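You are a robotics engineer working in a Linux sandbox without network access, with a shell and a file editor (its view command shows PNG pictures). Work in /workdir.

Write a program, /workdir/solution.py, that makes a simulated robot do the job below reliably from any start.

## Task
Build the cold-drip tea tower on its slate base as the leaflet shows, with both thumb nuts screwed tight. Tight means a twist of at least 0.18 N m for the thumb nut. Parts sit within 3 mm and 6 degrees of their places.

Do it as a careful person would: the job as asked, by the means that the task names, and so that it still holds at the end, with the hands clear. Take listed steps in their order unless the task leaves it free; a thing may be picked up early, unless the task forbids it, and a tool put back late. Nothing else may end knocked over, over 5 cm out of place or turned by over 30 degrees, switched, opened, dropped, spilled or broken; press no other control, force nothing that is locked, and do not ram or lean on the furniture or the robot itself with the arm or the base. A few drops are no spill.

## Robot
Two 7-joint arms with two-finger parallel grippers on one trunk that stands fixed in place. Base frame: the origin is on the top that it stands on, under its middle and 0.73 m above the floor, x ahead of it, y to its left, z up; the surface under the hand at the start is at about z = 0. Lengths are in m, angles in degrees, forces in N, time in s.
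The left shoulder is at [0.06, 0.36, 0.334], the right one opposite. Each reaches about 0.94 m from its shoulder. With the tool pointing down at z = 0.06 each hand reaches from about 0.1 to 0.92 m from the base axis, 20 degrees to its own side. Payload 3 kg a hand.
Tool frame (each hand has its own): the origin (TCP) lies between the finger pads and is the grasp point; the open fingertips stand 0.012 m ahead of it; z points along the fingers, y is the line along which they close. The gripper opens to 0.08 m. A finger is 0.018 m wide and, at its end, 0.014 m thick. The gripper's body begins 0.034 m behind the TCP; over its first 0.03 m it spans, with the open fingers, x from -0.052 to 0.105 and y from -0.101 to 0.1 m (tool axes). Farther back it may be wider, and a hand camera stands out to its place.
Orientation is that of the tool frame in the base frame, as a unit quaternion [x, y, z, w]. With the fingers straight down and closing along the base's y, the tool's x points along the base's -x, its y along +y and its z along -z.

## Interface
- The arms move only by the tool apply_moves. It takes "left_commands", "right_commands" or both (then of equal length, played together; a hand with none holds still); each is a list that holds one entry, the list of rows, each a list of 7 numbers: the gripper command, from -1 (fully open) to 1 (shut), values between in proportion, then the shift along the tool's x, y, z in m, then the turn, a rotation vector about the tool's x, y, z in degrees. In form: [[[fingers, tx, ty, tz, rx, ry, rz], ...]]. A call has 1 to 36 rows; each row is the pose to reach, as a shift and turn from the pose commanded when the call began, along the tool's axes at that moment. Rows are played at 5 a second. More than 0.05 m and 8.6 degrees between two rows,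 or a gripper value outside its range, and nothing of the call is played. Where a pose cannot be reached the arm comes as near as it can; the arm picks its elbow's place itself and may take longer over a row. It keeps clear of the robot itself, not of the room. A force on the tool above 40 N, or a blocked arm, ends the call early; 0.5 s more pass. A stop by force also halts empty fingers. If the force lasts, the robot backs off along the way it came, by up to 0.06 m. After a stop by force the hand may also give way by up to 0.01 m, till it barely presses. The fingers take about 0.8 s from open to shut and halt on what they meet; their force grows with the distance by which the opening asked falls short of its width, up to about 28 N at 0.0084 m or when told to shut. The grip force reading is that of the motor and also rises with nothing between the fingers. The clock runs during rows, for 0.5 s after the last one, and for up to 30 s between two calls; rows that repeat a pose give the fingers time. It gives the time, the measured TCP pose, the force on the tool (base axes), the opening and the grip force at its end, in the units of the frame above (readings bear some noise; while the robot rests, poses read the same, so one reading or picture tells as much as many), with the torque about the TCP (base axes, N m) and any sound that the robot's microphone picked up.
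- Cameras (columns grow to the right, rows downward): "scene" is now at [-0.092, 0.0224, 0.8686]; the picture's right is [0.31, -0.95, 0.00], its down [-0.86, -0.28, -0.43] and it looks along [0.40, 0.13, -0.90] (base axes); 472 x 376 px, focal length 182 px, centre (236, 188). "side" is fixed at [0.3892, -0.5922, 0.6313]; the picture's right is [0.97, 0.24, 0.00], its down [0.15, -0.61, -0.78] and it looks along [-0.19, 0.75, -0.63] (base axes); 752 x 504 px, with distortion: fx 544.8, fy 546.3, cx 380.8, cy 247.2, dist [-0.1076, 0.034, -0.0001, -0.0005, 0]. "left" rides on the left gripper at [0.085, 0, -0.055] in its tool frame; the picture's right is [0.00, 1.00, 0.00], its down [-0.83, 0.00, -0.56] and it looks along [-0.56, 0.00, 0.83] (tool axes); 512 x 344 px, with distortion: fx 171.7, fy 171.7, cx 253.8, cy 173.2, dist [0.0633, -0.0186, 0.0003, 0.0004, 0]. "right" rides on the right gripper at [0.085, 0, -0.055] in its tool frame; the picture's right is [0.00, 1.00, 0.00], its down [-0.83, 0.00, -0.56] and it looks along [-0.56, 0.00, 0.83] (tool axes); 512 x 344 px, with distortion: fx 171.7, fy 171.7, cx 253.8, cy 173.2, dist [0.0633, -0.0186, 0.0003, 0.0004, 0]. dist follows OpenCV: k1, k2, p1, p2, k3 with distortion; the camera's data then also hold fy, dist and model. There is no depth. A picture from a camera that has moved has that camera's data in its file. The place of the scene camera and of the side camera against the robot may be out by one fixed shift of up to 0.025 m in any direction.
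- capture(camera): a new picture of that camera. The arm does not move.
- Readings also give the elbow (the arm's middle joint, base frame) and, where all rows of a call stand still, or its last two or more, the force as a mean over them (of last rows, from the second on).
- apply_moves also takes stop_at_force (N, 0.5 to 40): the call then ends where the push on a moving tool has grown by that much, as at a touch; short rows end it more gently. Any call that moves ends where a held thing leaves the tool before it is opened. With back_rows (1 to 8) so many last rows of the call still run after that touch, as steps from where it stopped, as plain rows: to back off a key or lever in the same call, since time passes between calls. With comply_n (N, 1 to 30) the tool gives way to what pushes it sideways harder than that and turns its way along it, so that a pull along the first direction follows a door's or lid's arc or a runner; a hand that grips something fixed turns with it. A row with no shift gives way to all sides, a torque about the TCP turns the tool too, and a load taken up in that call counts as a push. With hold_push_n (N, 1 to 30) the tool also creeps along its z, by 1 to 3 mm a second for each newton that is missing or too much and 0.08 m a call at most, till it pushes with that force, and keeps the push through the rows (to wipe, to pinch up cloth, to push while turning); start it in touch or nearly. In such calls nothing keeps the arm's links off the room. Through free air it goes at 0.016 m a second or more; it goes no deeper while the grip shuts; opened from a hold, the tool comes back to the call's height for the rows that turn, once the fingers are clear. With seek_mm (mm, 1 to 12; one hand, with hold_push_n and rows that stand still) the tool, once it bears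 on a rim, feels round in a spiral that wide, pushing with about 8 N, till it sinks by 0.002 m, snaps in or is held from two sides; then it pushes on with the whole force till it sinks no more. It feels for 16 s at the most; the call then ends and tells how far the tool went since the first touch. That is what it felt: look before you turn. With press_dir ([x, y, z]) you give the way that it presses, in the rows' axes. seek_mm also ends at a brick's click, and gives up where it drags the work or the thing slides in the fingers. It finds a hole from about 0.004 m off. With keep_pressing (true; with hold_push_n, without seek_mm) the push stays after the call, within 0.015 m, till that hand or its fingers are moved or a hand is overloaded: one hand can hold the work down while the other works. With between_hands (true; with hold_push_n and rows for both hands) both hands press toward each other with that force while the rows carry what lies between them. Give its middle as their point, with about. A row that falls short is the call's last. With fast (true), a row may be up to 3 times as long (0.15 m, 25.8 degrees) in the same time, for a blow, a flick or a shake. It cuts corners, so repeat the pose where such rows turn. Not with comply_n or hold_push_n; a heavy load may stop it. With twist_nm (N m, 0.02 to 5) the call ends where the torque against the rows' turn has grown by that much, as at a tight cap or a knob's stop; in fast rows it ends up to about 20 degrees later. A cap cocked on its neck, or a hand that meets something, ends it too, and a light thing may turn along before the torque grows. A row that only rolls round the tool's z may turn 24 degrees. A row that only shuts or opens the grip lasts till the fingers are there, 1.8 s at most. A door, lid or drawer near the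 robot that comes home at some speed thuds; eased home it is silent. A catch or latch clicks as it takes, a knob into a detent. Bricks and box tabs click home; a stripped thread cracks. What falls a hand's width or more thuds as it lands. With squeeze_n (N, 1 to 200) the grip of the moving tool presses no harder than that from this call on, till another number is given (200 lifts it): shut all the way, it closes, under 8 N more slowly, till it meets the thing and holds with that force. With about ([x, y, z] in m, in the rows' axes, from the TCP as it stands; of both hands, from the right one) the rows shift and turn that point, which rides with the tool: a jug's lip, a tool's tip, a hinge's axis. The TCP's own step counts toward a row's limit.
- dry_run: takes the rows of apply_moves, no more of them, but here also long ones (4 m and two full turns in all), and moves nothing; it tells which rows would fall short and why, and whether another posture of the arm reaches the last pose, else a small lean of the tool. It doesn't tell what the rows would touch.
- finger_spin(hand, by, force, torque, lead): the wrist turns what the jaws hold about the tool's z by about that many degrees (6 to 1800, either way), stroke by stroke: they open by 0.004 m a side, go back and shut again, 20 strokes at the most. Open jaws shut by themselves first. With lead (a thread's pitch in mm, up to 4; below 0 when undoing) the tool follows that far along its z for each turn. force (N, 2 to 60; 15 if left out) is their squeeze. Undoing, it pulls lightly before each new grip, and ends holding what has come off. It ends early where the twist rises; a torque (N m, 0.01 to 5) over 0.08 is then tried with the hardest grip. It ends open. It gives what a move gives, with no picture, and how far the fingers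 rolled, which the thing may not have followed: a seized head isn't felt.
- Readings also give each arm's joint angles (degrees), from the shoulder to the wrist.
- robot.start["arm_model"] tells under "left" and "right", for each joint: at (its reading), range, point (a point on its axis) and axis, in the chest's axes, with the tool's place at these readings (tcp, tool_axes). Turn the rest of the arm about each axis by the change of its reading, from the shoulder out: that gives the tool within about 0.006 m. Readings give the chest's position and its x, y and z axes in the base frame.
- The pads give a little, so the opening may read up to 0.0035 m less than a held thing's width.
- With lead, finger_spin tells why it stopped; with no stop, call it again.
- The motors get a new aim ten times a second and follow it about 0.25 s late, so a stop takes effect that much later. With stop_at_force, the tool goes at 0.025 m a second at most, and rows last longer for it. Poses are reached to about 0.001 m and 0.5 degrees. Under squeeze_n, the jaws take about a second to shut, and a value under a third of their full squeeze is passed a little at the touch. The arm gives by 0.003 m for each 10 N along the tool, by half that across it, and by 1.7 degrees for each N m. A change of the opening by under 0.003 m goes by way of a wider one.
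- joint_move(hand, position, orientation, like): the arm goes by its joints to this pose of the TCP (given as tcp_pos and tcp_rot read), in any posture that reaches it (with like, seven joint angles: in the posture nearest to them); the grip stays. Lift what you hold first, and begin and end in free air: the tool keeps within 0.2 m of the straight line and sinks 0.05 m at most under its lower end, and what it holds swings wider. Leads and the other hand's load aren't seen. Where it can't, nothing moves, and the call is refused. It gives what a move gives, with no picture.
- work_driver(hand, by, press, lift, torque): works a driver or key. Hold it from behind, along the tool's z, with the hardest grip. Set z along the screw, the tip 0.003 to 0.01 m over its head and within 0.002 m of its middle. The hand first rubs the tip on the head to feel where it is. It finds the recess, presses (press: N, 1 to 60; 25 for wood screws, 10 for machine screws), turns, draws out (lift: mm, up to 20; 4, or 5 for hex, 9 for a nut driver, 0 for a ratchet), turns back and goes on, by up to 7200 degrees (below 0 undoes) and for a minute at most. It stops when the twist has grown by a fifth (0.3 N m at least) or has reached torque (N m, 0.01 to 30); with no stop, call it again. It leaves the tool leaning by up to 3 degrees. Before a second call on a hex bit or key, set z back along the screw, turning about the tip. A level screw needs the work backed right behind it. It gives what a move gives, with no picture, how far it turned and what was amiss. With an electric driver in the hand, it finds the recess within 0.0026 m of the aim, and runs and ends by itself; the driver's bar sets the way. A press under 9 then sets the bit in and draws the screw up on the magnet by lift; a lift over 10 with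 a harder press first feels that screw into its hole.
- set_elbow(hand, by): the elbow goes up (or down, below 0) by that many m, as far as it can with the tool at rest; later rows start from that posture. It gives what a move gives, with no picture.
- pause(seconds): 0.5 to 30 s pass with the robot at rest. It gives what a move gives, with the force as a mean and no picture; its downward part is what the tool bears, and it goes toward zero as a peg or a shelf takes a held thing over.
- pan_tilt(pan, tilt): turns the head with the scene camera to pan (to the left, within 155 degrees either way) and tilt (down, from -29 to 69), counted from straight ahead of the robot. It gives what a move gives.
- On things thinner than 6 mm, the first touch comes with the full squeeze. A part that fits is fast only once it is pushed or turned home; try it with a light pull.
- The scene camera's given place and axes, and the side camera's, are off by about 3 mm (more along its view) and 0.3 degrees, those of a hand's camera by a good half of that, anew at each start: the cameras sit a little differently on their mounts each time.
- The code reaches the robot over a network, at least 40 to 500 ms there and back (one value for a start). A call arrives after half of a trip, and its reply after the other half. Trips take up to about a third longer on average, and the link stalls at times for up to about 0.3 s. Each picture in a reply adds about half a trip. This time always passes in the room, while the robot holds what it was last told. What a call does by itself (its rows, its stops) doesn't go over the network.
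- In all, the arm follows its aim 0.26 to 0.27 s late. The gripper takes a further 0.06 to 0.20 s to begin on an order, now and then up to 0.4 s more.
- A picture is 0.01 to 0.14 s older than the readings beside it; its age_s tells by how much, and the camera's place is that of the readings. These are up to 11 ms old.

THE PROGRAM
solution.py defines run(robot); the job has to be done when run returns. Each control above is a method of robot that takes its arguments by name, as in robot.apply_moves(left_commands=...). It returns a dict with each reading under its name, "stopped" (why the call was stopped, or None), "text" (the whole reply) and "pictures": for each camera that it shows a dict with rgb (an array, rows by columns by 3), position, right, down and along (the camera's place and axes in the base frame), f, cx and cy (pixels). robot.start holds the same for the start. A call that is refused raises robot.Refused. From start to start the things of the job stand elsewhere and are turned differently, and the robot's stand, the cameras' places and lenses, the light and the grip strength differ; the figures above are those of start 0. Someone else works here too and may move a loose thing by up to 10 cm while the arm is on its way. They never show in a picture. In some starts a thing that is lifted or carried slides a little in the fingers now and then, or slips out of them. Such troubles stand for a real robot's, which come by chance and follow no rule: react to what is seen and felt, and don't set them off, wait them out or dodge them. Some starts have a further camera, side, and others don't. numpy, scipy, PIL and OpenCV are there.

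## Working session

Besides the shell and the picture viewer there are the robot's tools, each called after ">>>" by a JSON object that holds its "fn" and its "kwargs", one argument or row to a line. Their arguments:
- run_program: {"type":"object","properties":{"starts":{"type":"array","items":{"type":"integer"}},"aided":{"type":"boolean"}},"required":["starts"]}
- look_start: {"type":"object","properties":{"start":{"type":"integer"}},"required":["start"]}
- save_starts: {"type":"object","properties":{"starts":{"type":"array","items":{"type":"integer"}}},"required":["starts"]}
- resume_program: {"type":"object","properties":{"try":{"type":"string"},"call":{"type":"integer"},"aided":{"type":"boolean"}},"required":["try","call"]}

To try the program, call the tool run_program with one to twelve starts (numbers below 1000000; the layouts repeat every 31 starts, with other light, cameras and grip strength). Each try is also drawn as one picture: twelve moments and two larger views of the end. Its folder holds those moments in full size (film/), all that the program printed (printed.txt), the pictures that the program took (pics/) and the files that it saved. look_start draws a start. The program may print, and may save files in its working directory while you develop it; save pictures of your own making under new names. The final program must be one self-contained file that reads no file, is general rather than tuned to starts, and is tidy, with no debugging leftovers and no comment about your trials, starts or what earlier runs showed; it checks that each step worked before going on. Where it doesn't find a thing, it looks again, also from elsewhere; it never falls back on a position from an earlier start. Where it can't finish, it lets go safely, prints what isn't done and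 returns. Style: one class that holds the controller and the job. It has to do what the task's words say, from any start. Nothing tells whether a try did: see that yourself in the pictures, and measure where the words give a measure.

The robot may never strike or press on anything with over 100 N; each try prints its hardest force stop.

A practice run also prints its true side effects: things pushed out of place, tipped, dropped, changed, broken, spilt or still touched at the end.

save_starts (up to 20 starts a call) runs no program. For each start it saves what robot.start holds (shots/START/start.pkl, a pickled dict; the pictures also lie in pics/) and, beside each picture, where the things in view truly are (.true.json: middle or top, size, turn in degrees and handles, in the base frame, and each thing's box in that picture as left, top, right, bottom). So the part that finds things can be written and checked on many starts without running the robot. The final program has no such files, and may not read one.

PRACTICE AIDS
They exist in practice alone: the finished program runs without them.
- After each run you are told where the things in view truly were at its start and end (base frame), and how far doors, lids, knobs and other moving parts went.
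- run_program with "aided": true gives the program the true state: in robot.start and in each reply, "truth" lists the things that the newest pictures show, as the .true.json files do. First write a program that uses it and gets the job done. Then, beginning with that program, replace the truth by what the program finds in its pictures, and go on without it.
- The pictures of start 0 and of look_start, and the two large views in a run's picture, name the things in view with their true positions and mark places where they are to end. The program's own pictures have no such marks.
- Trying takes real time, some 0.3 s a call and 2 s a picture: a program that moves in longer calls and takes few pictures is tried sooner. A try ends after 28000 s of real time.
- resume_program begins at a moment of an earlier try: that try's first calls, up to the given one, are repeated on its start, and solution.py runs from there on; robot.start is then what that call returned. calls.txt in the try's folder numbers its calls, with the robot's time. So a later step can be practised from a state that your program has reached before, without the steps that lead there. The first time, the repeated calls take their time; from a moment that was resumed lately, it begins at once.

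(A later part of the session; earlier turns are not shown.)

```bash
cd /workdir && cat src/a_head.py src/b_shapes.py src/c_init.py src/d_motion.py
```

```text
"""Builds the cold-drip tea tower with two arms and their hand cameras."""
import cv2
import numpy as np
from scipy.spatial.transform import Rotation

HANDS = ("left", "right")
SIDE = {"left": 1.0, "right": -1.0}
SHOULDER = {hand: np.array([0.06, 0.36 * SIDE[hand], 0.334]) for hand in HANDS}
LINKS = np.array([(0, 0, 0), (0, 0, 0), (0, 0, .316), (.0825, 0, 0), (-.0825, 0, .384), (0, 0, 0), (-.088, 0, .207)])
UP = np.array([0.0, 0.0, 1.0])

# Balls that cover an arm: link, centre in the link's frame, radius.  Link 6 is the tool.
ARM_BALLS = (
    [(0, 0, y, 0, .066) for y in (-.065, .065)]
    + [(2, 0, 0, z, .066) for z in (-.2, -.1)]
    + [(3, 0, y, 0, .068) for y in (-.05, .05)]
    + [(4, 0, 0, z, .07) for z in (-.3, -.22)]
    + [(4, 0, y, z, r) for y, z, r in ((.04, -.14, .06), (.07, -.07, .055), (.075, 0, .062), (0, 0, .062))]
    + [(5, -.088, 0, z, .058) for z in (-.01, .035)]
    + [(6, 0, 0, -.14, .05), (6, 0, .07, -.138, .034), (6, 0, -.07, -.138, .034)]
    + [(6, 0, y, -.098, .032) for y in np.linspace(-.075, .075, 7)]
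    + [(6, 0, y, -.07, .025) for y in np.linspace(-.08, .08, 7)]
    + [(6, x, y, -.044, .01) for x in (-.011, .011) for y in np.linspace(-.092, .092, 14)]
    + [(6, -.037, y, z, .018) for y in (-.018, .018) for z in (-.072, -.095)]
    + [(6, .094, 0, -.068, .025), (6, .065, 0, -.085, .012), (6, .045, 0, -.096, .012)]
)
# Balls of one finger: distance from its pad, place along the tool's z, radius.
FINGER_BALLS = ((.007, .004, .008), (.009, -.006, .009), (.014, -.017, .011), (.015, -.027, .012))
# Convex pieces of one finger as its camera sees them; a corner is (half width, distance from the pad, tool z).
HAND_HULLS = (((.0095, 0, .0125), (.0095, .0145, .0125), (.0095, 0, -.007), (.0095, .0145, -.007)),
              ((.0095, .008, -.005), (.0095, .0145, -.005), (.011, .016, -.028), (.011, .027, -.026)),
              ((.011, .002, -.03), (.011, .027, -.026), (.011, 0, -.038), (.011, .027, -.038)))
PALM_EDGE = np.array([0.018, 0, -0.0365])
MOUNT_SLACK = np.array([.002, .002, .002, .003, .003, .003])
CAMERA = np.array([[0.085, 0, -0.055], [-0.56, 0, 0.83]])
# How far a fit may move a thing that stands on the table, and a little more for what the arm's readings miss.
FLAT = np.array([.002, .002, 0, 0, 0, .02])
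STEADY = np.array([0, 0, .001, .002, .002, 0])
NUDGES = [(0, 0), (0, 0)] + [r * np.array([np.cos(a), np.sin(a)]) for r, n in ((.0013, 5), (.0026, 8)) for a in np.arange(n) * 6.28 / n]

# Each part in mm: radius, height, lowest place of the fingertips on it, width between the pads.
PARTS = {
    "yoke": (39, 14, 2.5, 13.5), "drip valve": (27, 40, 20, 53.5), "pillar": (13.5, 90, 78, 26),
    "leaf chamber": (29.5, 68, 44, 49), "carafe": (36, 80, 64, 47), "water globe": (36, 74, 63, 51),
    "lid": (28, 27, 13.5, 16.5), "filter": (21, 78, 66, 12.5), "thumb nut": (13.5, 21, 3.5, 26),
}
PARTS = {kind: np.array(sizes) / 1000 for kind, sizes in PARTS.items()}
# The leaflet's steps: the part, its place along the base, and the height of its foot as it enters and at rest.
STEPS = (
    ("carafe", 0, .024, .020), ("pillar", -.07, .139, .020), ("pillar", .07, .139, .020), ("yoke", 0, .139, .110),
    ("thumb nut", -.07, .139, .124), ("thumb nut", .07, .139, .124), ("leaf chamber", 0, .124, .104),
    ("filter", 0, .172, .109), ("drip valve", 0, .172, .164), ("water globe", 0, .204, .194), ("lid", 0, .268, .261),
)
TABLE = (-0.08, 0.68, -0.47, 0.66)
# Where each camera stands to see the whole table: x, y, yaw.
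SURVEY = {"left": ((.47, .42, 0), (.25, .45, 0), (.2, .1, -45), (.45, .12, -20)), "right": ((.45, -.2, 0), (.2, -.15, 45))}
LEANS = (0, 15, -15, 25, -25, 35, -35, 45, 55)
LIFT = 0.1

# What the cameras see of each thing: a colour and its drums, in mm.  A drum is (x, half length, half width, radius,
# foot, top); a negative radius makes it a hole.
SHAPES = {
    "base": {"grey": [(0, 99.7, 59.8, 0, 0, 20)],
             "brass": [(0, 0, 0, 36.4, 22, 23), (0, 0, 0, -33.6, 22, 23), (-70, 0, 0, 3.7, 20, 138), (70, 0, 0, 3.7, 20, 138)]},
    "carafe": {"dark": [(0, 0, 0, 23.7, 66, 80), (0, 0, 0, -21, 66, 80)]},
    "pillar": {"wood": [(0, 0, 0, 13.5, 0, 9), (0, 0, 0, 9.5, 9, 81), (0, 0, 0, 13.5, 81, 90)]},
    "yoke": {"wood": [(0, 0, 0, 39, 0, 14), (0, 70, 0, 17, 0, 14), (0, 0, 0, -26, 0, 14)]},
    "thumb nut": {"brass": [(0, 0, 0, 11, 0, 5), (0, 0, 0, 13.5, 5, 19.5), (0, 0, 0, 11.5, 19.5, 21)]},
    "leaf chamber": {"dark": [(0, 0, 0, 24.5, 65, 68), (0, 0, 0, -22, 65, 68)], "cork": [(0, 0, 0, 29.5, 20, 32)]},
    "filter": {"white": [(0, 0, 0, 21, 0, 5)]},
    "drip valve": {"solid": [(0, 0, 0, 20.5, 0, 8), (0, 0, 0, 27, 8, 40)]},
    "water globe": {"dark": [(0, 0, 0, 25.5, 64, 74), (0, 0, 0, -23, 64, 74)]},
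    "lid": {"wood": [(0, 0, 0, 22, 0, 7), (0, 0, 0, 28, 7, 11), (0, 0, 0, 8.5, 11, 27)]},
}
# How each thing is told from the rest: the step of the search in mm, the yaws to try, and level loops of
# (colour, share of the loop that shows it, or below 0 that must not, x, half length, half width, radius, height).
SIGNS = {
    "base": (12, range(0, 180, 12), [("grey", .8, 0, 90, 50, 0, 20), ("grey", -.6, 0, 100, 60, 12, 12)]),
    "leaflet": (10, range(-12, 13, 3), [("paper", .9, -88, 0, 205, 0, 14), ("paper", -.8, -106, 0, 205, 0, 0),
                                        ("paper", .9, -50, 0, 205, 0, 80)]),
    "carafe": (4, [0], [("dark", .8, 0, 0, 0, 22.5, 76), ("dark", -.9, 0, 0, 0, 11, 76), ("green", .3, 0, 0, 0, 23, 71),
                        ("blue", -.4, 0, 0, 0, 23, 71), ("wood", -.5, 0, 0, 0, 22.5, 76)]),
    "pillar": (5, [0], [("wood", .9, 0, 0, 0, 9, 88), ("wood", .9, 0, 0, 0, 4, 60), ("wood", .9, 0, 0, 0, 4, 30),
                        ("wood", .9, 0, 0, 0, 8, 5), ("wood", -.9, 0, 0, 0, 21, 88), ("wood", -.9, 0, 0, 0, 26, 5)]),
    "yoke": (7, range(0, 180, 12), [("wood", .9, 0, 0, 0, 32.5, 12), ("wood", -.8, 0, 0, 0, 10, 7),
                                    ("wood", .9, -62, 16, 0, 8, 12), ("wood", .9, 62, 16, 0, 8, 12),
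                                    ("wood", -.6, 0, 50, 0, 52, 7)]),
    "thumb nut": (5, [0], [("brass", .9, 0, 0, 0, 3, 15), ("brass", .9, 0, 0, 0, 9.5, 15), ("brass", -.5, 0, 0, 0, 24, 12),
                           ("grey", -.7, 0, 0, 0, 24, 12)]),
    "leaf chamber": (4, [0], [("dark", .7, 0, 0, 0, 23.5, 66), ("cork", .5, 0, 0, 0, 27.5, 27), ("cork", -.8, 0, 0, 0, 39, 27),
                              ("wood", -.4, 0, 0, 0, 23.5, 66), ("grey", -.6, 0, 0, 0, 20, 40), ("wood", -.4, 0, 0, 0, 10, 27)]),
    "filter": (6, [0], [("white", .8, 0, 0, 0, 15, 5), ("white", -.6, 0, 0, 0, 29, 3)]),
    "drip valve": (6, [0], [("grey", .8, 0, 0, 0, 21, 40), ("grey", .8, 0, 0, 0, 9, 40), ("grey", -.6, 0, 0, 0, 36, 38),
                            ("solid", .9, 0, 0, 0, 21, 14)]),
    "water globe": (4, [0], [("dark", .7, 0, 0, 0, 24.5, 71), ("dark", -.9, 0, 0, 0, 12, 71), ("blue", .25, 0, 0, 0, 25, 68),
                             ("green", -.6, 0, 0, 0, 25, 68), ("wood", -.5, 0, 0, 0, 24.5, 71)]),
    "lid": (6, [0], [("wood", .9, 0, 0, 0, 22, 11), ("wood", .9, 0, 0, 0, 9, 11), ("wood", -.6, 0, 0, 0, 38, 9)]),
}


class TeaTower:
    def __init__(self, robot):
        self.robot = robot
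        self.state = dict(robot.start)
        self.limits = np.radians(robot.start["arm_model"]["left"]["range"])
        self.opening = {hand: 0.08 for hand in HANDS}
        self.load = {hand: None for hand in HANDS}
        self.mount = {hand: np.zeros(6) for hand in HANDS}
        self.leaflet = None
        self.base = None
        self.loose = []
        self.built = []
        self.held = None

    # ------------------------------------------------------------------ kinematics

    @staticmethod
    def turn(axis, angle):
        """Rotation matrices about y or z, for any array of angles in radians."""
        c, s = np.cos(angle), np.sin(angle)
        o, l = np.zeros_like(c), np.ones_like(c)
        rows = (c, -s, o, s, c, o, o, o, l) if axis == "z" else (c, o, s, o, l, o, -s, o, c)
        return np.stack(rows, -1).reshape(np.shape(angle) + (3, 3))

    def attitude(self, yaw, lean=0.0):
        """The tool pointing down, turned by yaw; a positive lean raises its camera."""
        yaw, lean = np.broadcast_arrays(np.radians(yaw), np.radians(lean))
        return self.turn("z", yaw) @ self.turn("y", np.pi + lean)

    @staticmethod
    def yaw_and_lean(rot):
        return np.degrees(np.arctan2(-rot[0, 1], rot[1, 1])), np.degrees(np.arctan2(rot[2, 0], -rot[2, 2]))

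    @staticmethod
    def bearing(hand, point):
        offset = np.asarray(point)[..., :2] - SHOULDER[hand][:2]
        return np.degrees(np.arctan2(offset[..., 1], offset[..., 0]))

    def twist(self, hand, point, yaw):
        """The yaw counted from the arm's own direction, within the range of the last joint."""
        middle = -45 * SIDE[hand]
        return (yaw - self.bearing(hand, point) - middle + 180) % 360 - 180 + middle

    def frames(self, hand, joints):
        """Origins (n, 7, 3) and axes (n, 7, 3, 3) of the links for n postures."""
        origin = np.tile(SHOULDER[hand], (len(joints), 1))
        axes = np.tile(np.eye(3), (len(joints), 1, 1))
        origins, rotations = [], []
        for i, link in enumerate(LINKS):
            origin = origin + axes @ link
            axes = axes @ (self.turn("y", joints[:, i]) if i % 2 else self.turn("z", -SIDE[hand] * joints[:, i]))
            origins.append(origin)
            rotations.append(axes)
        return np.stack(origins, 1), np.stack(rotations, 1)

    def solve(self, hand, joints, points, rots, rounds):
        """The postures nearest to the given ones that reach the poses, and their room to the joint limits."""
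        low, high = self.limits.T
        for _ in range(rounds + 1):
            origins, axes = self.frames(hand, joints)
            spin = -SIDE[hand] * axes[:, :, :, 2]
            spin[:, 1::2] = axes[:, 1::2, :, 1]
            jacobian = np.concatenate([np.cross(spin, origins[:, 6:] - origins), 0.3 * spin], 2)
            error = np.hstack([points - origins[:, 6],
                               0.3 * Rotation.from_matrix(rots @ axes[:, 6].transpose(0, 2, 1)).as_rotvec()])
            for _ in range(2):
                square = jacobian.transpose(0, 2, 1) @ jacobian + 1e-5 * np.eye(6)
                step = (jacobian @ np.linalg.solve(square, error[..., None]))[..., 0]
                held = ((joints <= low) & (step < 0)) | ((joints >= high) & (step > 0))
                if not held.any():
                    break
                jacobian[held] = 0
            joints = np.clip(joints + step / np.maximum(1, np.abs(step).max(1, keepdims=True) / 0.4), low, high)
        room = np.degrees(np.minimum(joints - low, high - joints))
        room[:, 3] = np.minimum(room[:, 3], np.degrees(joints[:, 3]) - 40)
        return joints, np.where(np.linalg.norm(error, axis=1) < 0.002, room.min(1), -90.0)

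    def posture(self, hand, points, yaws, leans):
        """Elbow-up postures for the poses, and their room to the joint limits in degrees."""
        seed = np.tile([0.0, 10, 0, 130, 0, 40, 0], (len(points), 1))
        seed[:, 0] = -SIDE[hand] * self.bearing(hand, points)
        seed[:, 6] = SIDE[hand] * self.twist(hand, points, yaws)
        return self.solve(hand, np.radians(seed), points, self.attitude(yaws, leans), 14)

    # ------------------------------------------------------------------ clearance

    def balls(self, hand, joints, opening, load=None):
        """Centres (n, m, 3) and radii (m) of the balls that cover the arm and its load."""
        rows = ARM_BALLS + [(6, 0, s * (opening / 2 + y), z, r) for s in (-1, 1) for y, z, r in FINGER_BALLS]
        rows = np.array(rows + [(6, *ball) for ball in (load or [])])
        origins, axes = self.frames(hand, joints)
        link = rows[:, 0].astype(int)
        return origins[:, link] + np.einsum("nmij,mj->nmi", axes[:, link], rows[:, 1:4]), rows[:, 4]

    @staticmethod
    def distance(points, solids):
        """Distance from points to the nearest upright solid (x, y, yaw, half x, half y, rounding, foot, top)."""
        nearest = np.full(points.shape[:-1], np.inf)
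        for x, y, yaw, half_x, half_y, rounding, foot, top in solids:
            dx, dy = points[..., 0] - x, points[..., 1] - y
            if half_x or half_y:
                c, s = np.cos(np.radians(yaw)), np.sin(np.radians(yaw))
                dx, dy = np.abs(c * dx + s * dy) - half_x, np.abs(c * dy - s * dx) - half_y
                across = np.hypot(np.maximum(dx, 0), np.maximum(dy, 0)) + np.minimum(np.maximum(dx, dy), 0) - rounding
            else:
                across = np.hypot(dx, dy) - rounding
            along = np.maximum(foot - points[..., 2], points[..., 2] - top)
            outside = np.hypot(np.maximum(across, 0), np.maximum(along, 0))
            nearest = np.minimum(nearest, outside + np.minimum(np.maximum(across, along), 0))
        return nearest

    def robot_solids(self, hand, other_joints=None):
        """The mast, the arms' feet and the other arm."""
        other = HANDS[hand == "left"]
        solids = [(0, 0, 0, 0, 0, .055, 0, .09), (-.02, 0, 0, .09, .03, 0, .08, .11)]
        solids += [(-0.15 * (z + .05), 0, 0, 0, 0, .033, z, z + .1) for z in np.arange(.1, .9, .1)]
        for x, y, _ in SHOULDER.values():
            solids += [(x, y, 0, 0, 0, .072, 0, .06), (x, y, 0, 0, 0, .064, 0, .3), (x - .085, y, 0, .07, .095, 0, 0, .03),
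                       (x - .07, y, 0, .07, .07, 0, 0, .13)]
        centres, radii = self.balls(other, self.joints(other)[None] if other_joints is None else other_joints, 0.08)
        solids += [(x, y, 0, 0, 0, r, z - r, z + r) for (x, y, z), r in zip(centres[0], radii) if r > .024]
        return solids

    def clearance(self, hand, joints, solids, opening, load=None):
        """For each posture, the gap between the moving arm and the solids, the table or its own shoulder."""
        centres, radii = self.balls(hand, joints, opening, load)
        gaps = self.distance(centres[:, 4:], solids) - radii[4:]
        table = (centres[..., 2] - radii)[:, :len(ARM_BALLS)].min(1)
        own = np.linalg.norm(centres[:, 8:, None] - centres[:, None, :4], axis=3) - radii[8:, None] - radii[:4]
        return np.minimum(np.minimum(gaps.min(1), table), own.min((1, 2)) + 0.03)

    # ------------------------------------------------------------------ moving

    def call(self, control, **arguments):
        reply = getattr(self.robot, control)(**arguments)
        self.state.update(reply)
        return reply

    def pose(self, hand):
        return np.array(self.state[hand + "_tcp_pos"]), Rotation.from_quat(self.state[hand + "_tcp_rot"]).as_matrix()

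    def joints(self, hand):
        return np.radians(self.state[hand + "_joint angles"])

    def play(self, hand, poses, **options):
        """Moves the tool through the poses, one row each; returns why it was stopped, or None."""
        grip = float(np.clip(1 - self.opening[hand] / 0.04, -1, 1))
        for first in range(0, len(poses), 36):
            point, rot = self.pose(hand)
            part = poses[first:first + 36]
            rows = [[grip, *(rot.T @ (p - point)).tolist(), *Rotation.from_matrix(rot.T @ r).as_rotvec(degrees=True).tolist()]
                    for p, r in part]
            stopped = self.call("apply_moves", **{hand + "_commands": [rows]}, **options)["stopped"]
            if stopped or np.linalg.norm(self.pose(hand)[0] - part[-1][0]) > 0.008:
                return stopped or "not there"
        return None

    def line(self, start, end, step):
        """Poses along a straight line, no more than step apart."""
        turn = Rotation.from_matrix(start[1].T @ end[1]).as_rotvec()
        count = int(max(np.linalg.norm(end[0] - start[0]) / step, np.linalg.norm(turn) / 0.1) + 0.999) or 1
        return [(start[0] + (end[0] - start[0]) * t, start[1] @ Rotation.from_rotvec(turn * t).as_matrix())
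                for t in np.arange(1, count + 1) / count]

    def slide(self, hand, point, rot=None, step=0.02, **options):
        end = np.array(point, float), self.pose(hand)[1] if rot is None else rot
        return self.play(hand, self.line(self.pose(hand), end, step), **options)

    def within_reach(self, hand, way):
        """Pushes rows of (radius, bearing, height, twist, lean) out or in till the wrist can follow."""
        way = way.copy()
        twist, lean = np.radians(way[:, 3]), np.radians(way[:, 4])
        out = np.sin(lean) * np.cos(twist)
        flat = np.sqrt(1 - out ** 2)
        rise = way[:, 2] + 0.207 * np.cos(lean) + 0.088 * out * np.cos(lean) / flat - 0.334
        aside = (0.207 + 0.088 * out / flat) * np.sin(lean) * np.sin(twist)
        near, far = (np.sqrt(np.maximum(reach ** 2 - rise ** 2 - aside ** 2, 0.01)) for reach in (0.24, 0.69))
        offset = 0.207 * out - 0.088 * flat
        way[:, 0] = np.clip(way[:, 0], near - offset, far - offset)
        return way

    def polar(self, hand, point, yaw, lean):
        radius = np.linalg.norm(point[:2] - SHOULDER[hand][:2])
        return np.array([radius, self.bearing(hand, point), point[2], self.twist(hand, point, yaw), lean])

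    def sweep(self, hand, corners, step):
        """Poses along arcs round the shoulder through the corners, easing into each."""
        ways = []
        for a, b in zip(corners, corners[1:]):
            change = b - a
            length = np.linalg.norm([change[0], np.radians(change[1]) * max(a[0], b[0]), change[2]])
            angle = np.hypot(change[1] + change[3], change[4])
            if length > 1e-4 or angle > 0.1:
                count = int(1.2 * max(length / step, angle / 7.5)) + 2
                t = np.arange(1, count + 1) / count
                ways.append(a + np.outer(t - 0.19 * np.sin(2 * np.pi * t) / (2 * np.pi), change))
        way = np.vstack(ways) if ways else corners[-1][None]
        way[:-1] = self.within_reach(hand, way[:-1])
        bearing = np.radians(way[:, 1])
        points = np.column_stack([SHOULDER[hand][0] + way[:, 0] * np.cos(bearing),
                                  SHOULDER[hand][1] + way[:, 0] * np.sin(bearing), way[:, 2]])
        return list(zip(points, self.attitude(way[:, 1] + way[:, 3], way[:, 4])))

    def follow(self, hand, joints, poses):
        """The postures that the arm is expected to pass, or None where it could not follow."""
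        passed = []
        for point, rot in poses:
            joints, room = self.solve(hand, joints.reshape(1, 7), point[None], rot[None], 3)
            if room[0] < 0:
                return None
            passed.append(joints[0])
        return np.array(passed)

    def route(self, hand, point, yaw, lean, solids):
        """The lowest way over everything to the pose; failing that, the one with the widest gap."""
        start = self.polar(hand, self.pose(hand)[0], *self.yaw_and_lean(self.pose(hand)[1]))
        end = self.polar(hand, point, yaw, lean)
        step = 0.028 if self.load[hand] else 0.04
        best, widest = None, 0.002
        heights = [None] + [z for z in np.arange(0.1, 0.5, 0.04) if z > min(start[2], end[2])]
        for radius in (None, 0.33, 0.5):
            for height in heights:
                corners = [start, end]
                if height is not None:
                    over = np.array(corners)
                    over[:, 2] = np.maximum(height, over[:, 2])
                    middle = [] if radius is None else [np.array([radius, *corner[1:]]) for corner in over]
                    corners = [start, *self.within_reach(hand, np.array([over[0], *middle, over[1]])), end]
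                elif radius is not None:
                    continue
                poses = [self.pose(hand)]
                for pose in self.sweep(hand, corners, step):
                    poses += self.line(poses[-1], pose, 0.044) if self.apart(poses[-1], pose) else [pose]
                joints = self.follow(hand, self.joints(hand), poses)
                if joints is None:
                    continue
                gaps = self.clearance(hand, joints, solids, self.opening[hand], self.load[hand])
                points = np.array([p for p, _ in poses])
                away = np.minimum(np.linalg.norm(points - points[0], axis=1) * 0.3 + gaps[0],
                                  np.linalg.norm(points - points[-1], axis=1) * 0.3 + gaps[-1])
                tight = gaps < np.minimum(0.025, away - 0.002)
                if not tight.any():
                    return poses[1:]
                if gaps[tight].min() > widest:
                    best, widest = poses[1:], gaps[tight].min()
        return best

    @staticmethod
    def apart(a, b):
        return np.linalg.norm(a[0] - b[0]) > 0.045 or Rotation.from_matrix(a[1].T @ b[1]).magnitude() > 0.14
```

```bash
cd /workdir && cat src/e_vision.py src/f_world.py
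```

```text
    # ------------------------------------------------------------------ pictures

    def project(self, view, points, mount=None):
        """Pixels of points in the base frame, allowing for how the camera sits on its mount."""
        mount = self.mount[view["hand"]] if mount is None else mount
        axes = cv2.Rodrigues(mount[3:])[0] @ np.array([view["right"], view["down"], view["along"]])
        local = (points @ axes.T - (axes @ view["position"] + mount[:3])).astype(points.dtype)
        depth = np.maximum(local[..., 2], 1e-4)
        x, y = local[..., 0] / depth, local[..., 1] / depth
        k1, k2, p1, p2, _ = map(float, view["dist"])
        square = np.minimum(x * x + y * y, 4.4)
        scale = 1 + square * (k1 + k2 * square) + 2 * np.clip(p1 * y + p2 * x, -0.01, 0.01)
        return np.stack([(x * scale + p2 * square) * view["f"] + view["cx"] - 0.5,
                         (y * scale + p1 * square) * view["fy"] + view["cy"] - 0.5], -1)

    @staticmethod
    def sample(image, pixels):
        """The image's values at an (n, m, 2) array of pixels; zero outside it."""
        return cv2.remap(image, np.clip(pixels, -9, 9999).astype(np.float32), None, cv2.INTER_LINEAR)

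    def develop(self, hand, picture, tool, opening):
        """Adds to a picture what the hand leaves free of it and how well each pixel matches each colour."""
        view = dict(picture, hand=hand, tool=tool, rgb=picture["rgb"].astype(np.float32))
        free = np.ones(view["rgb"].shape[:2], np.float32)
        for corners in HAND_HULLS:
            for side in (-1, 1):
                local = np.array([(x * half, side * (y + opening / 2), z) for half, y, z in corners for x in (-1, 1)])
                pixels = self.project(view, tool[0] + local @ tool[1].T)
                cv2.fillConvexPoly(free, cv2.convexHull(np.round(pixels).astype(np.int32)), 0)
        free[int(self.project(view, tool[0] + tool[1] @ PALM_EDGE)[1]):] = 0
        view["free"] = cv2.erode(free, np.ones((3, 3)), borderValue=0)

        logs = np.log(cv2.GaussianBlur(view["rgb"], (0, 0), 0.6) + 6)
        tints = np.dstack([logs[..., 0] - logs[..., 1], logs[..., 2] - logs[..., 1], logs.mean(2)])
        spots = self.project(view, np.stack(np.meshgrid(np.arange(0, .56, .005), np.arange(-.42, .62, .005), 0.0), -1)[:, :, 0])
        ground = self.sample(tints, spots)[self.sample(view["free"], spots) > 0.9]
        greenish = ground[(ground[:, 0] < -0.03) & (ground[:, 1] < -0.06)]
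        tints -= np.median(greenish if len(greenish) > 50 else ground, axis=0)
        groove = cv2.morphologyEx(tints[..., 2], cv2.MORPH_BLACKHAT, np.ones((23, 23)))
        bare = (np.abs(tints[..., 0] - 0.01) < 0.06) & (np.abs(tints[..., 1] + 0.06) < 0.12) & (groove < 0.2) & (free > 0)
        bare = cv2.erode(bare.astype(np.float32), np.ones((3, 3)))[..., None]
        table = cv2.stackBlur(bare * tints, (61, 61)) / (cv2.stackBlur(bare, (61, 61))[..., None] + 0.01)
        red, blue, light = np.moveaxis(tints - table, 2, 0)

        def above(values, low, high):
            return np.clip((values - low) / (high - low), 0, 1)

        neutral = above(blue + 0.5 * red, 0.07, 0.15) * above(red, -0.03, 0.03) * above(red, 0.27, 0.2)
        colours = {
            "wood": above(red, 0.15, 0.3) * above(red + 0.5 * blue, 0.04, 0.14),
            "brass": above(blue, -0.12, -0.3) * above(red, 0.06, 0.14) * above(red + 0.5 * blue, 0.22, 0.12),
            "cork": above(red, 0.07, 0.15) * above(blue, 0.06, 0) * above(blue, -0.45, -0.3) * above(red, 0.42, 0.32),
            "green": above(red, -0.06, -0.2) * above(blue, 0.04, -0.02),
            "blue": above(blue - red, 0.12, 0.3) * above(red, 0.03, -0.03) * above(blue, 0.02, 0.1),
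            "grey": neutral * above(light, 0.1, -0.1),
            "white": neutral * above(light, 0, 0.2),
            "paper": above(red, 0.04, 0.09) * above(red, 0.3, 0.22) * above(blue, -0.06, 0),
            "dark": above(groove, 0.1, 0.6),
        }
        colours["solid"] = np.maximum(colours["grey"], np.maximum(colours["brass"], above(light, -0.7, -1.1)))
        view["colours"] = {name: (image * view["free"]).astype(np.float32) for name, image in colours.items()}
        return view

    def likeness(self, kind, views, spots, foot=0.0):
        """How much the pictures look like the thing at each of the spots (x, y, yaw), and how many of them show it."""
        cos, sin = (f(np.radians(spots[:, 2:])).astype(np.float32) for f in (np.cos, np.sin))
        product, shown = np.ones((len(views), len(spots))), np.ones((len(views), len(spots)))
        for colour, share, *sizes in SIGNS[kind][2]:
            x, half_x, half_y, radius, height = np.array(sizes) / 1000
            loop = self.loop(x, half_x, half_y, radius, int(6 + 250 * (radius + half_x + half_y))).astype(np.float32)
            points = np.empty((len(spots), len(loop), 3), np.float32)
            points[..., 0] = spots[:, :1] + cos * loop[:, 0] - sin * loop[:, 1]
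            points[..., 1] = spots[:, 1:2] + sin * loop[:, 0] + cos * loop[:, 1]
            points[..., 2] = foot + height
            for i, view in enumerate(views):
                pixels = self.project(view, points)
                free = self.sample(view["free"], pixels).sum(1)
                mean = self.sample(view["colours"][colour], pixels).sum(1) / (free + 1e-3)
                product[i] *= np.clip(mean / share + (share < 0), 0.04, 1)
                shown[i] = np.minimum(shown[i], (free / len(loop)) ** 2)
        count = shown.sum(0)
        return (np.sqrt(product) * shown).sum(0) / (count + 0.15), count

    def search(self, kind, views, window, avoid=(), count=1):
        """The likeliest spots for the thing in a window (left, right, low y, high y), as (likeness, spot)."""
        step, yaws, _ = SIGNS[kind]
        step /= 1000
        grid = np.stack(np.meshgrid(np.arange(window[0], window[1], step), np.arange(window[2], window[3], step), yaws), -1)
        spots = grid.reshape(-1, 3)
        spots = spots[self.distance(spots * (1, 1, 0) + 0.005 * UP, avoid) > 0.008]
        scores = np.concatenate([self.likeness(kind, views, part)[0] for part in np.array_split(spots, len(spots) // 3000 + 1)])
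        fine = np.linspace(-1, 1, 7)
        nudges = np.stack(np.meshgrid(fine * step, fine * step, fine * (yaws[1] - yaws[0]) if yaws[1:] else 0), -1).reshape(-1, 3)
        found = []
        for _ in range(count + 2):
            near = spots[np.argmax(scores)] + nudges
            values = self.likeness(kind, views, near)[0]
            spot = np.average(near, axis=0, weights=np.exp(60 * (values - values.max())))
            found.append((values.max(), spot))
            scores[np.linalg.norm(spots[:, :2] - spot[:2], axis=1) < 0.027] = 0
        return sorted(found, key=lambda item: -item[0])[:count]

    # ------------------------------------------------------------------ outlines

    @staticmethod
    def loop(x, half_x, half_y, radius, count):
        """Evenly spaced points round a rectangle with rounded corners, in the plane z = 0."""
        angle = np.linspace(0.001, 2 * np.pi + 0.001, 241)
        normal = np.column_stack([np.cos(angle), np.sin(angle), 0 * angle])
        path = np.sign(normal) * (half_x, half_y, 0) + radius * normal + (x, 0, 0)
        length = np.r_[0, np.cumsum(np.linalg.norm(np.diff(path, axis=0), axis=1))]
        return np.column_stack([np.interp((np.arange(count) + 0.3) / count * length[-1], length, c) for c in path.T])

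    @staticmethod
    def covered(drums, eye, points):
        """Whether the rays from the eye through the points meet the drums."""
        feet, tops = drums[:, 4], drums[:, 5]
        levels = np.concatenate([feet + 1e-6, tops - 1e-6, np.arange(feet.min() + 1e-4, tops.max(), 0.0025)])
        rays = points - eye
        spots = eye[:2] + rays[:, None, :2] * ((levels - eye[2]) / rays[:, 2:])[..., None]
        inside = np.zeros(spots.shape[:2], bool)
        for x, half_x, half_y, radius, foot, top in drums[np.argsort(drums[:, 3] < 0, kind="stable")]:
            gap = np.hypot(np.maximum(np.abs(spots[..., 0] - x) - half_x, 0), np.maximum(np.abs(spots[..., 1]) - half_y, 0))
            inside[(gap <= abs(radius)) & (levels > foot) & (levels < top)] = radius >= 0
        return inside.any(1)

    def outline(self, drums, eye):
        """Points on the outline of the drums as seen from the eye, and their outward directions."""
        points, tangents = [], []
        for x, half_x, half_y, radius, foot, top in drums:
            radius = abs(radius)
            rim = self.loop(x, half_x, half_y, radius, int(30 + 1500 * radius + 1000 * (half_x + half_y)))
            along = np.roll(rim, 1, axis=0) - np.roll(rim, -1, axis=0)
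            for z in (foot, top):
                points.append(rim + z * UP)
                tangents.append(along)
            away = np.hypot(eye[0] - x, eye[1])
            if away > radius and not half_x:
                heights = np.arange(foot + 0.002, top, 0.003)
                for angle in np.arctan2(eye[1], eye[0] - x) + np.arccos(radius / away) * np.array([-1, 1]):
                    points.append(np.outer(heights, UP) + (x + radius * np.cos(angle), radius * np.sin(angle), 0))
                    tangents.append(np.tile(UP, (len(heights), 1)))
        points = np.vstack(points)
        across = np.cross(np.vstack(tangents), points - eye)
        across /= np.linalg.norm(across, axis=1, keepdims=True)
        sign = self.covered(drums, eye, points - 3e-4 * across) * 1.0 - self.covered(drums, eye, points + 3e-4 * across)
        return points[sign != 0], (across * sign[:, None])[sign != 0]

    def edges(self, shape, place, view, reach):
        """For the outline of a shape at a place: its points, the edge pixels found near them, normals and weights."""
        steps = np.arange(-reach - 3, reach + 3.1, 0.5)
        found = []
        for colour, drums in shape.items():
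            points, across = self.outline(np.array(drums) / 1000, place[1].T @ (view["position"] - place[0]))
            pixels = self.project(view, place[0] + points @ place[1].T)
            normals = self.project(view, place[0] + (points + 1e-4 * across) @ place[1].T) - pixels
            normals /= np.linalg.norm(normals, axis=1, keepdims=True) + 1e-9
            lines = pixels[:, None] + steps[:, None] * normals[:, None]
            rgb, match, free = (self.sample(image, lines) for image in (view["rgb"], view["colours"][colour], view["free"]))
            slope = np.linalg.norm(rgb[:, 4:-2] - rgb[:, 2:-4], axis=2) / (rgb.mean((1, 2))[:, None] + 30)
            gate = np.clip(match[:, :-6] - match[:, 6:], 0, 1) * (np.minimum(free[:, :-6], free[:, 6:]) > 0.9)
            offsets = steps[3:-3]
            best = np.argmax(np.minimum(slope, 0.5) * gate * np.exp(-0.5 * (offsets / reach) ** 2), axis=1)
            offset = offsets[best]
            for _ in range(3):
                pull = slope ** 3 * np.exp(-0.5 * ((offsets - offset[:, None]) / 0.9) ** 2) + 1e-12
                offset = pull @ offsets / pull.sum(1)
            each = np.arange(len(best))
            weight = np.minimum(2 * gate[each, best], 1) * np.minimum(slope[each, best] / 0.15, 1)
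            seen = free[:, len(steps) // 2] > 0.9
            found.append(np.column_stack([points, pixels + offset[:, None] * normals, normals, weight])[seen])
        return np.vstack(found)

    @staticmethod
    def shifted(place, change):
        """A place (origin, axes) after a shift and a turn in its own frame."""
        return place[0] + place[1] @ change[:3], place[1] @ cv2.Rodrigues(change[3:6])[0]

    def fit(self, shape, place, views, slack, reaches=(5, 2.5, 2), calibrate=False):
        """Moves a shape, within the slack of each of its six freedoms, till its outline lies on the pictures' edges.

        Returns the place and the share of the outline that was met.  With calibrate, the cameras' mounts move too.
        """
        spread = np.concatenate([slack, [0.5, 0.5], np.tile(MOUNT_SLACK, 2) * calibrate])
        change = np.zeros(len(spread))

        def misses(change, edges):
            origin, axes = self.shifted(place, change)
            parts = []
            for view, edge in zip(views, edges):
                i = HANDS.index(view["hand"])
                pixels = self.project(view, origin + edge[:, :3] @ axes.T, self.mount[view["hand"]] + change[8 + 6 * i:14 + 6 * i])
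                parts.append(((edge[:, 3:5] - pixels) * edge[:, 5:7]).sum(1) - change[6 + i])
            return np.concatenate(parts)

        loose = np.flatnonzero(spread)
        mounts = dict(self.mount)
        for reach in reaches:
            self.mount = {hand: mounts[hand] + change[8 + 6 * i:14 + 6 * i] for i, hand in enumerate(HANDS)}
            edges = [self.edges(shape, self.shifted(place, change), view, reach) for view in views]
            self.mount = mounts
            weights = np.concatenate([edge[:, 7] for edge in edges])
            miss = misses(change, edges)
            slopes = np.column_stack([miss - misses(change + 0.01 * spread * (np.arange(len(spread)) == i), edges)
                                      for i in loose]) * 100
            step = np.zeros(len(loose))
            for width in np.geomspace(reach, 0.35 * reach, 5):
                trust = weights / (1 + ((miss - slopes @ step) / width) ** 2) ** 2
                step = np.linalg.solve((slopes.T * trust) @ slopes + np.eye(len(loose)),
                                       (slopes.T * trust) @ miss - change[loose] / spread[loose])
            change[loose] += step * spread[loose]
        self.mount = {hand: mounts[hand] + change[8 + 6 * i:14 + 6 * i] for i, hand in enumerate(HANDS)}
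        met = weights * (np.abs(miss - slopes @ step) < 1)
        return self.shifted(place, change), met.sum() / max(len(met), 30)

    # ------------------------------------------------------------------ what stands where

    def standing(self, spot, foot=0.0):
        """The place (origin, axes) of an upright thing at a spot (x, y, yaw)."""
        return np.array([spot[0], spot[1], foot]), self.turn("z", np.radians(spot[2]))

    @staticmethod
    def spot_of(place):
        return np.array([*place[0][:2], np.degrees(np.arctan2(place[1][1, 0], place[1][0, 0]))])

    def seat(self, along):
        """The spot that lies so far along the base from its middle."""
        return self.base + along * self.turn("z", np.radians(self.base[2]))[:, 0]

    @staticmethod
    def bulk(kind, spot, foot=0.0):
        radius, height = PARTS[kind][:2]
        return [(*spot, 0, 0, radius, foot, foot + height)] + [(*spot, .07, 0, .017, foot, foot + height)] * (kind == "yoke")

    def fixtures(self):
        """The leaflet, as a stack of slabs, and the base with all that is on it."""
        if self.leaflet is None:
            return [(.64 + .28 * z, .1, 0, .15 - .28 * z, .45, 0, 0, z + .0265) for z in np.arange(.1, .26, .0265)]
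        x, y, yaw = self.leaflet
        solids = [(x + .28 * z, y, yaw, .0965 - .28 * z, .22, 0, 0, z + .0265) for z in np.arange(0, .26, .0265)]
        if self.base is not None:
            solids += [(*self.base, .1, .06, 0, 0, .02)] + [(*self.seat(along), 0, 0, .004, 0, .139) for along in (-.07, .07)]
            for kind, along, _, foot in self.built:
                solids += self.bulk(kind, self.seat(along), foot)
        return solids

    def clutter(self, but=None):
        return [solid for part in self.loose if part is not but for solid in self.bulk(part["kind"], part["spot"])]

    def parking(self, hand):
        point = np.array([-0.05, 0.78 * SIDE[hand], 0.36])
        return point, self.bearing(hand, point)

    def surroundings(self, hand, but=None):
        """All that the hand could meet while the other one is parked."""
        other = HANDS[hand == "left"]
        point, yaw = self.parking(other)
        parked = self.posture(other, point[None], np.array([yaw]), np.zeros(1))[0]
        return self.robot_solids(hand, parked) + self.fixtures() + self.clutter(but)

    # ------------------------------------------------------------------ getting about

    def travel(self, hand, point, yaw, lean=0.0):
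        """Goes to the pose over the top of anything that may stand on the table."""
        ceiling = 0.14 if self.base is None else 0.08
        solids = self.robot_solids(hand) + self.fixtures() + [(.3, .1, 0, .45, .6, 0, 0, ceiling)]
        for _ in range(2):
            way = self.route(hand, point, yaw, lean, solids)
            stopped = self.play(hand, way + way[-1:] * 2) if way else "no way"
            if stopped not in (None, "no way", "not there"):
                break
            if stopped or abs(self.joints(hand)[4]) > 0.4:
                self.call("set_elbow", hand=hand, by=0.2)
            if not stopped:
                return
        raise RuntimeError(f"the {hand} hand did not get through: {stopped}")

    def use(self, hand):
        """Parks the other hand."""
        other = HANDS[hand == "left"]
        point, yaw = self.parking(other)
        if np.linalg.norm(self.pose(other)[0] - point) > 0.03:
            self.travel(other, point, yaw)

    def settle(self, hand, point, rot, step=0.015):
        """Goes straight to the pose and corrects what is left over."""
        for _ in range(4):
            stopped = self.play(hand, self.line(self.pose(hand), (point, rot), step) + [(point, rot)])
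            if stopped:
                raise RuntimeError(f"the {hand} hand was held up: {stopped}")
            now = self.pose(hand)
            if np.linalg.norm(now[0] - point) < 3e-4 and Rotation.from_matrix(now[1].T @ rot).magnitude() < 0.004:
                break

    def rise(self, hand, by):
        stopped = self.slide(hand, self.pose(hand)[0] + by * UP, step=0.015)
        if stopped not in (None, "not there"):
            raise RuntimeError(f"the {hand} hand could not rise: {stopped}")

    def grip(self, hand, opening, **options):
        self.opening[hand] = opening
        self.play(hand, [self.pose(hand)], **options)

    # ------------------------------------------------------------------ looking

    def view(self, hand):
        picture = self.call("capture", camera=hand)["pictures"][hand]
        return self.develop(hand, picture, self.pose(hand), self.state[hand + "_grip_width"])

    def view_from(self, hand, eye, yaw, lean, target):
        """A list with a picture of the target, from as near to the asked place as the arm can go; empty if it can't."""
        out, swing, leans = (grid.ravel() for grid in np.meshgrid(np.arange(-.15, .16, .05), np.arange(-60, 61, 20),
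                                                                  (0, 10, 22, 34, 46)))
        eyes = eye + np.outer(out, self.turn("z", np.radians(self.bearing(hand, eye)))[:, 0])
        rots = self.attitude(yaw + swing, leans)
        points = eyes - rots @ CAMERA[0]
        rays = (target - eyes) / np.linalg.norm(target - eyes, axis=1, keepdims=True)
        aside = np.degrees(np.arccos(np.clip((rays * (rots @ CAMERA[1])).sum(1), -1, 1)))
        joints, room = self.posture(hand, points, yaw + swing, leans)
        gaps = self.clearance(hand, joints, self.surroundings(hand), 0.08)
        cost = 300 * np.abs(out) + 0.5 * np.abs(swing) + 0.3 * np.abs(leans - lean) + 2 * np.maximum(aside - 26, 0)
        cost[(room < 5) | (gaps < 0.03) | (aside > 40) | (points[:, 2] < 0.125)] = np.inf
        best = np.argmin(cost)
        if np.isinf(cost[best]):
            return []
        self.use(hand)
        self.opening[hand] = 0.08
        self.travel(hand, points[best], yaw + swing[best], leans[best])
        return [self.view(hand)]

    def overview(self, hand, shift=0.0):
        views = []
        for x, y, yaw in SURVEY[hand]:
            views += self.view_from(hand, np.array([x - shift, y + shift, 0.42]), yaw + 500 * shift, 34, np.array([x, y, 0]))
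        return views

    def take_stock(self, views):
        """Finds the leaflet, the base and all parts that are not yet built in; returns the kinds that are missing."""
        avoid = self.robot_solids("left")[:19]
        if self.leaflet is None:
            score, spot = self.search("leaflet", views, (.45, .8, -.35, .55))[0]
            if score < 0.4:
                return ["leaflet"]
            self.leaflet = spot
        if self.base is None:
            score, spot = self.search("base", views, TABLE, avoid + self.fixtures())[0]
            if score < 0.5:
                return ["base"]
            self.base = self.spot_of(self.fit(SHAPES["base"], self.standing(spot), views, FLAT * 5)[0])
        avoid += self.fixtures() + [(*self.leaflet + (.15, 0, 0), .2, .21, 0, 0, .1)]
        self.loose, missing = [], []
        for kind in PARTS:
            count = sum(step[0] == kind for step in STEPS[len(self.built):])
            for score, spot in self.search(kind, views, TABLE, avoid + self.clutter(), count) if count else []:
                if score > 0.4:
                    self.loose.append({"kind": kind, "spot": spot})
                else:
                    missing.append(kind)
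        return missing

    def survey(self):
        """Looks over the table, and again from elsewhere while something is missing."""
        views = []
        for shift in (0, 0.06, -0.06):
            for hand in HANDS:
                views += self.overview(hand, shift)
            missing = self.take_stock(views)
            if not missing:
                return
        if self.base is None:
            raise RuntimeError(f"the {missing[0]} was not found")

    def calibrate(self, hand):
        """Learns how the hand's camera sits on its mount, from pictures of the base out of three directions."""
        views, middle = [], np.array([*self.base[:2], 0.02])
        for swing, height, lean in ((-90, 0.28, 10), (0, 0.22, 0), (90, 0.28, 10)):
            yaw = self.bearing(hand, middle) + swing
            views += self.view_from(hand, middle + self.turn("z", np.radians(yaw)) @ (-0.04, 0, height), yaw, lean, middle)
        if views:
            self.find_base(views)
            place, _ = self.fit(SHAPES["base"], self.standing(self.base), views, FLAT + STEADY, calibrate=True)
            self.base = self.spot_of(place)

    def find_base(self, views):
        """Brings the base's spot up to date, also if it has been moved."""
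        shape = {"grey": SHAPES["base"]["grey"]} if len(self.built) > 2 else SHAPES["base"]
        place, met = self.fit(shape, self.standing(self.base), views, FLAT)
        if met < 0.3:
            x, y, yaw = self.base
            spot = self.search("base", views, (x - .13, x + .13, y - .13, y + .13))[0][1]
            spot[2] = yaw + (spot[2] - yaw + 90) % 180 - 90
            other, better = self.fit(shape, self.standing(spot), views, FLAT * 5, (9, 5, 2.5, 2))
            if better > met + 0.1:
                place, met = other, better
        if met < 0.15:
            raise RuntimeError("the base is not where it was")
        self.base = self.spot_of(place)

    def find(self, part, views):
        """Brings a loose part's spot up to date; returns whether the pictures show it."""
        kind, (x, y, yaw) = part["kind"], part["spot"]
        avoid = self.robot_solids("left")[:19] + self.fixtures() + self.clutter(part)
        for reach in (0.012, 0.13):
            for score, spot in self.search(kind, views, (x - reach, x + reach, y - reach, y + reach), avoid):
                spot[2] = yaw + (spot[2] - yaw + 90) % 180 - 90
                place, met = self.fit(SHAPES[kind], self.standing(spot), views, FLAT * 2)
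                if score > 0.35 and met > 0.25:
                    part["spot"] = self.spot_of(place)
                    return True
        return False
```

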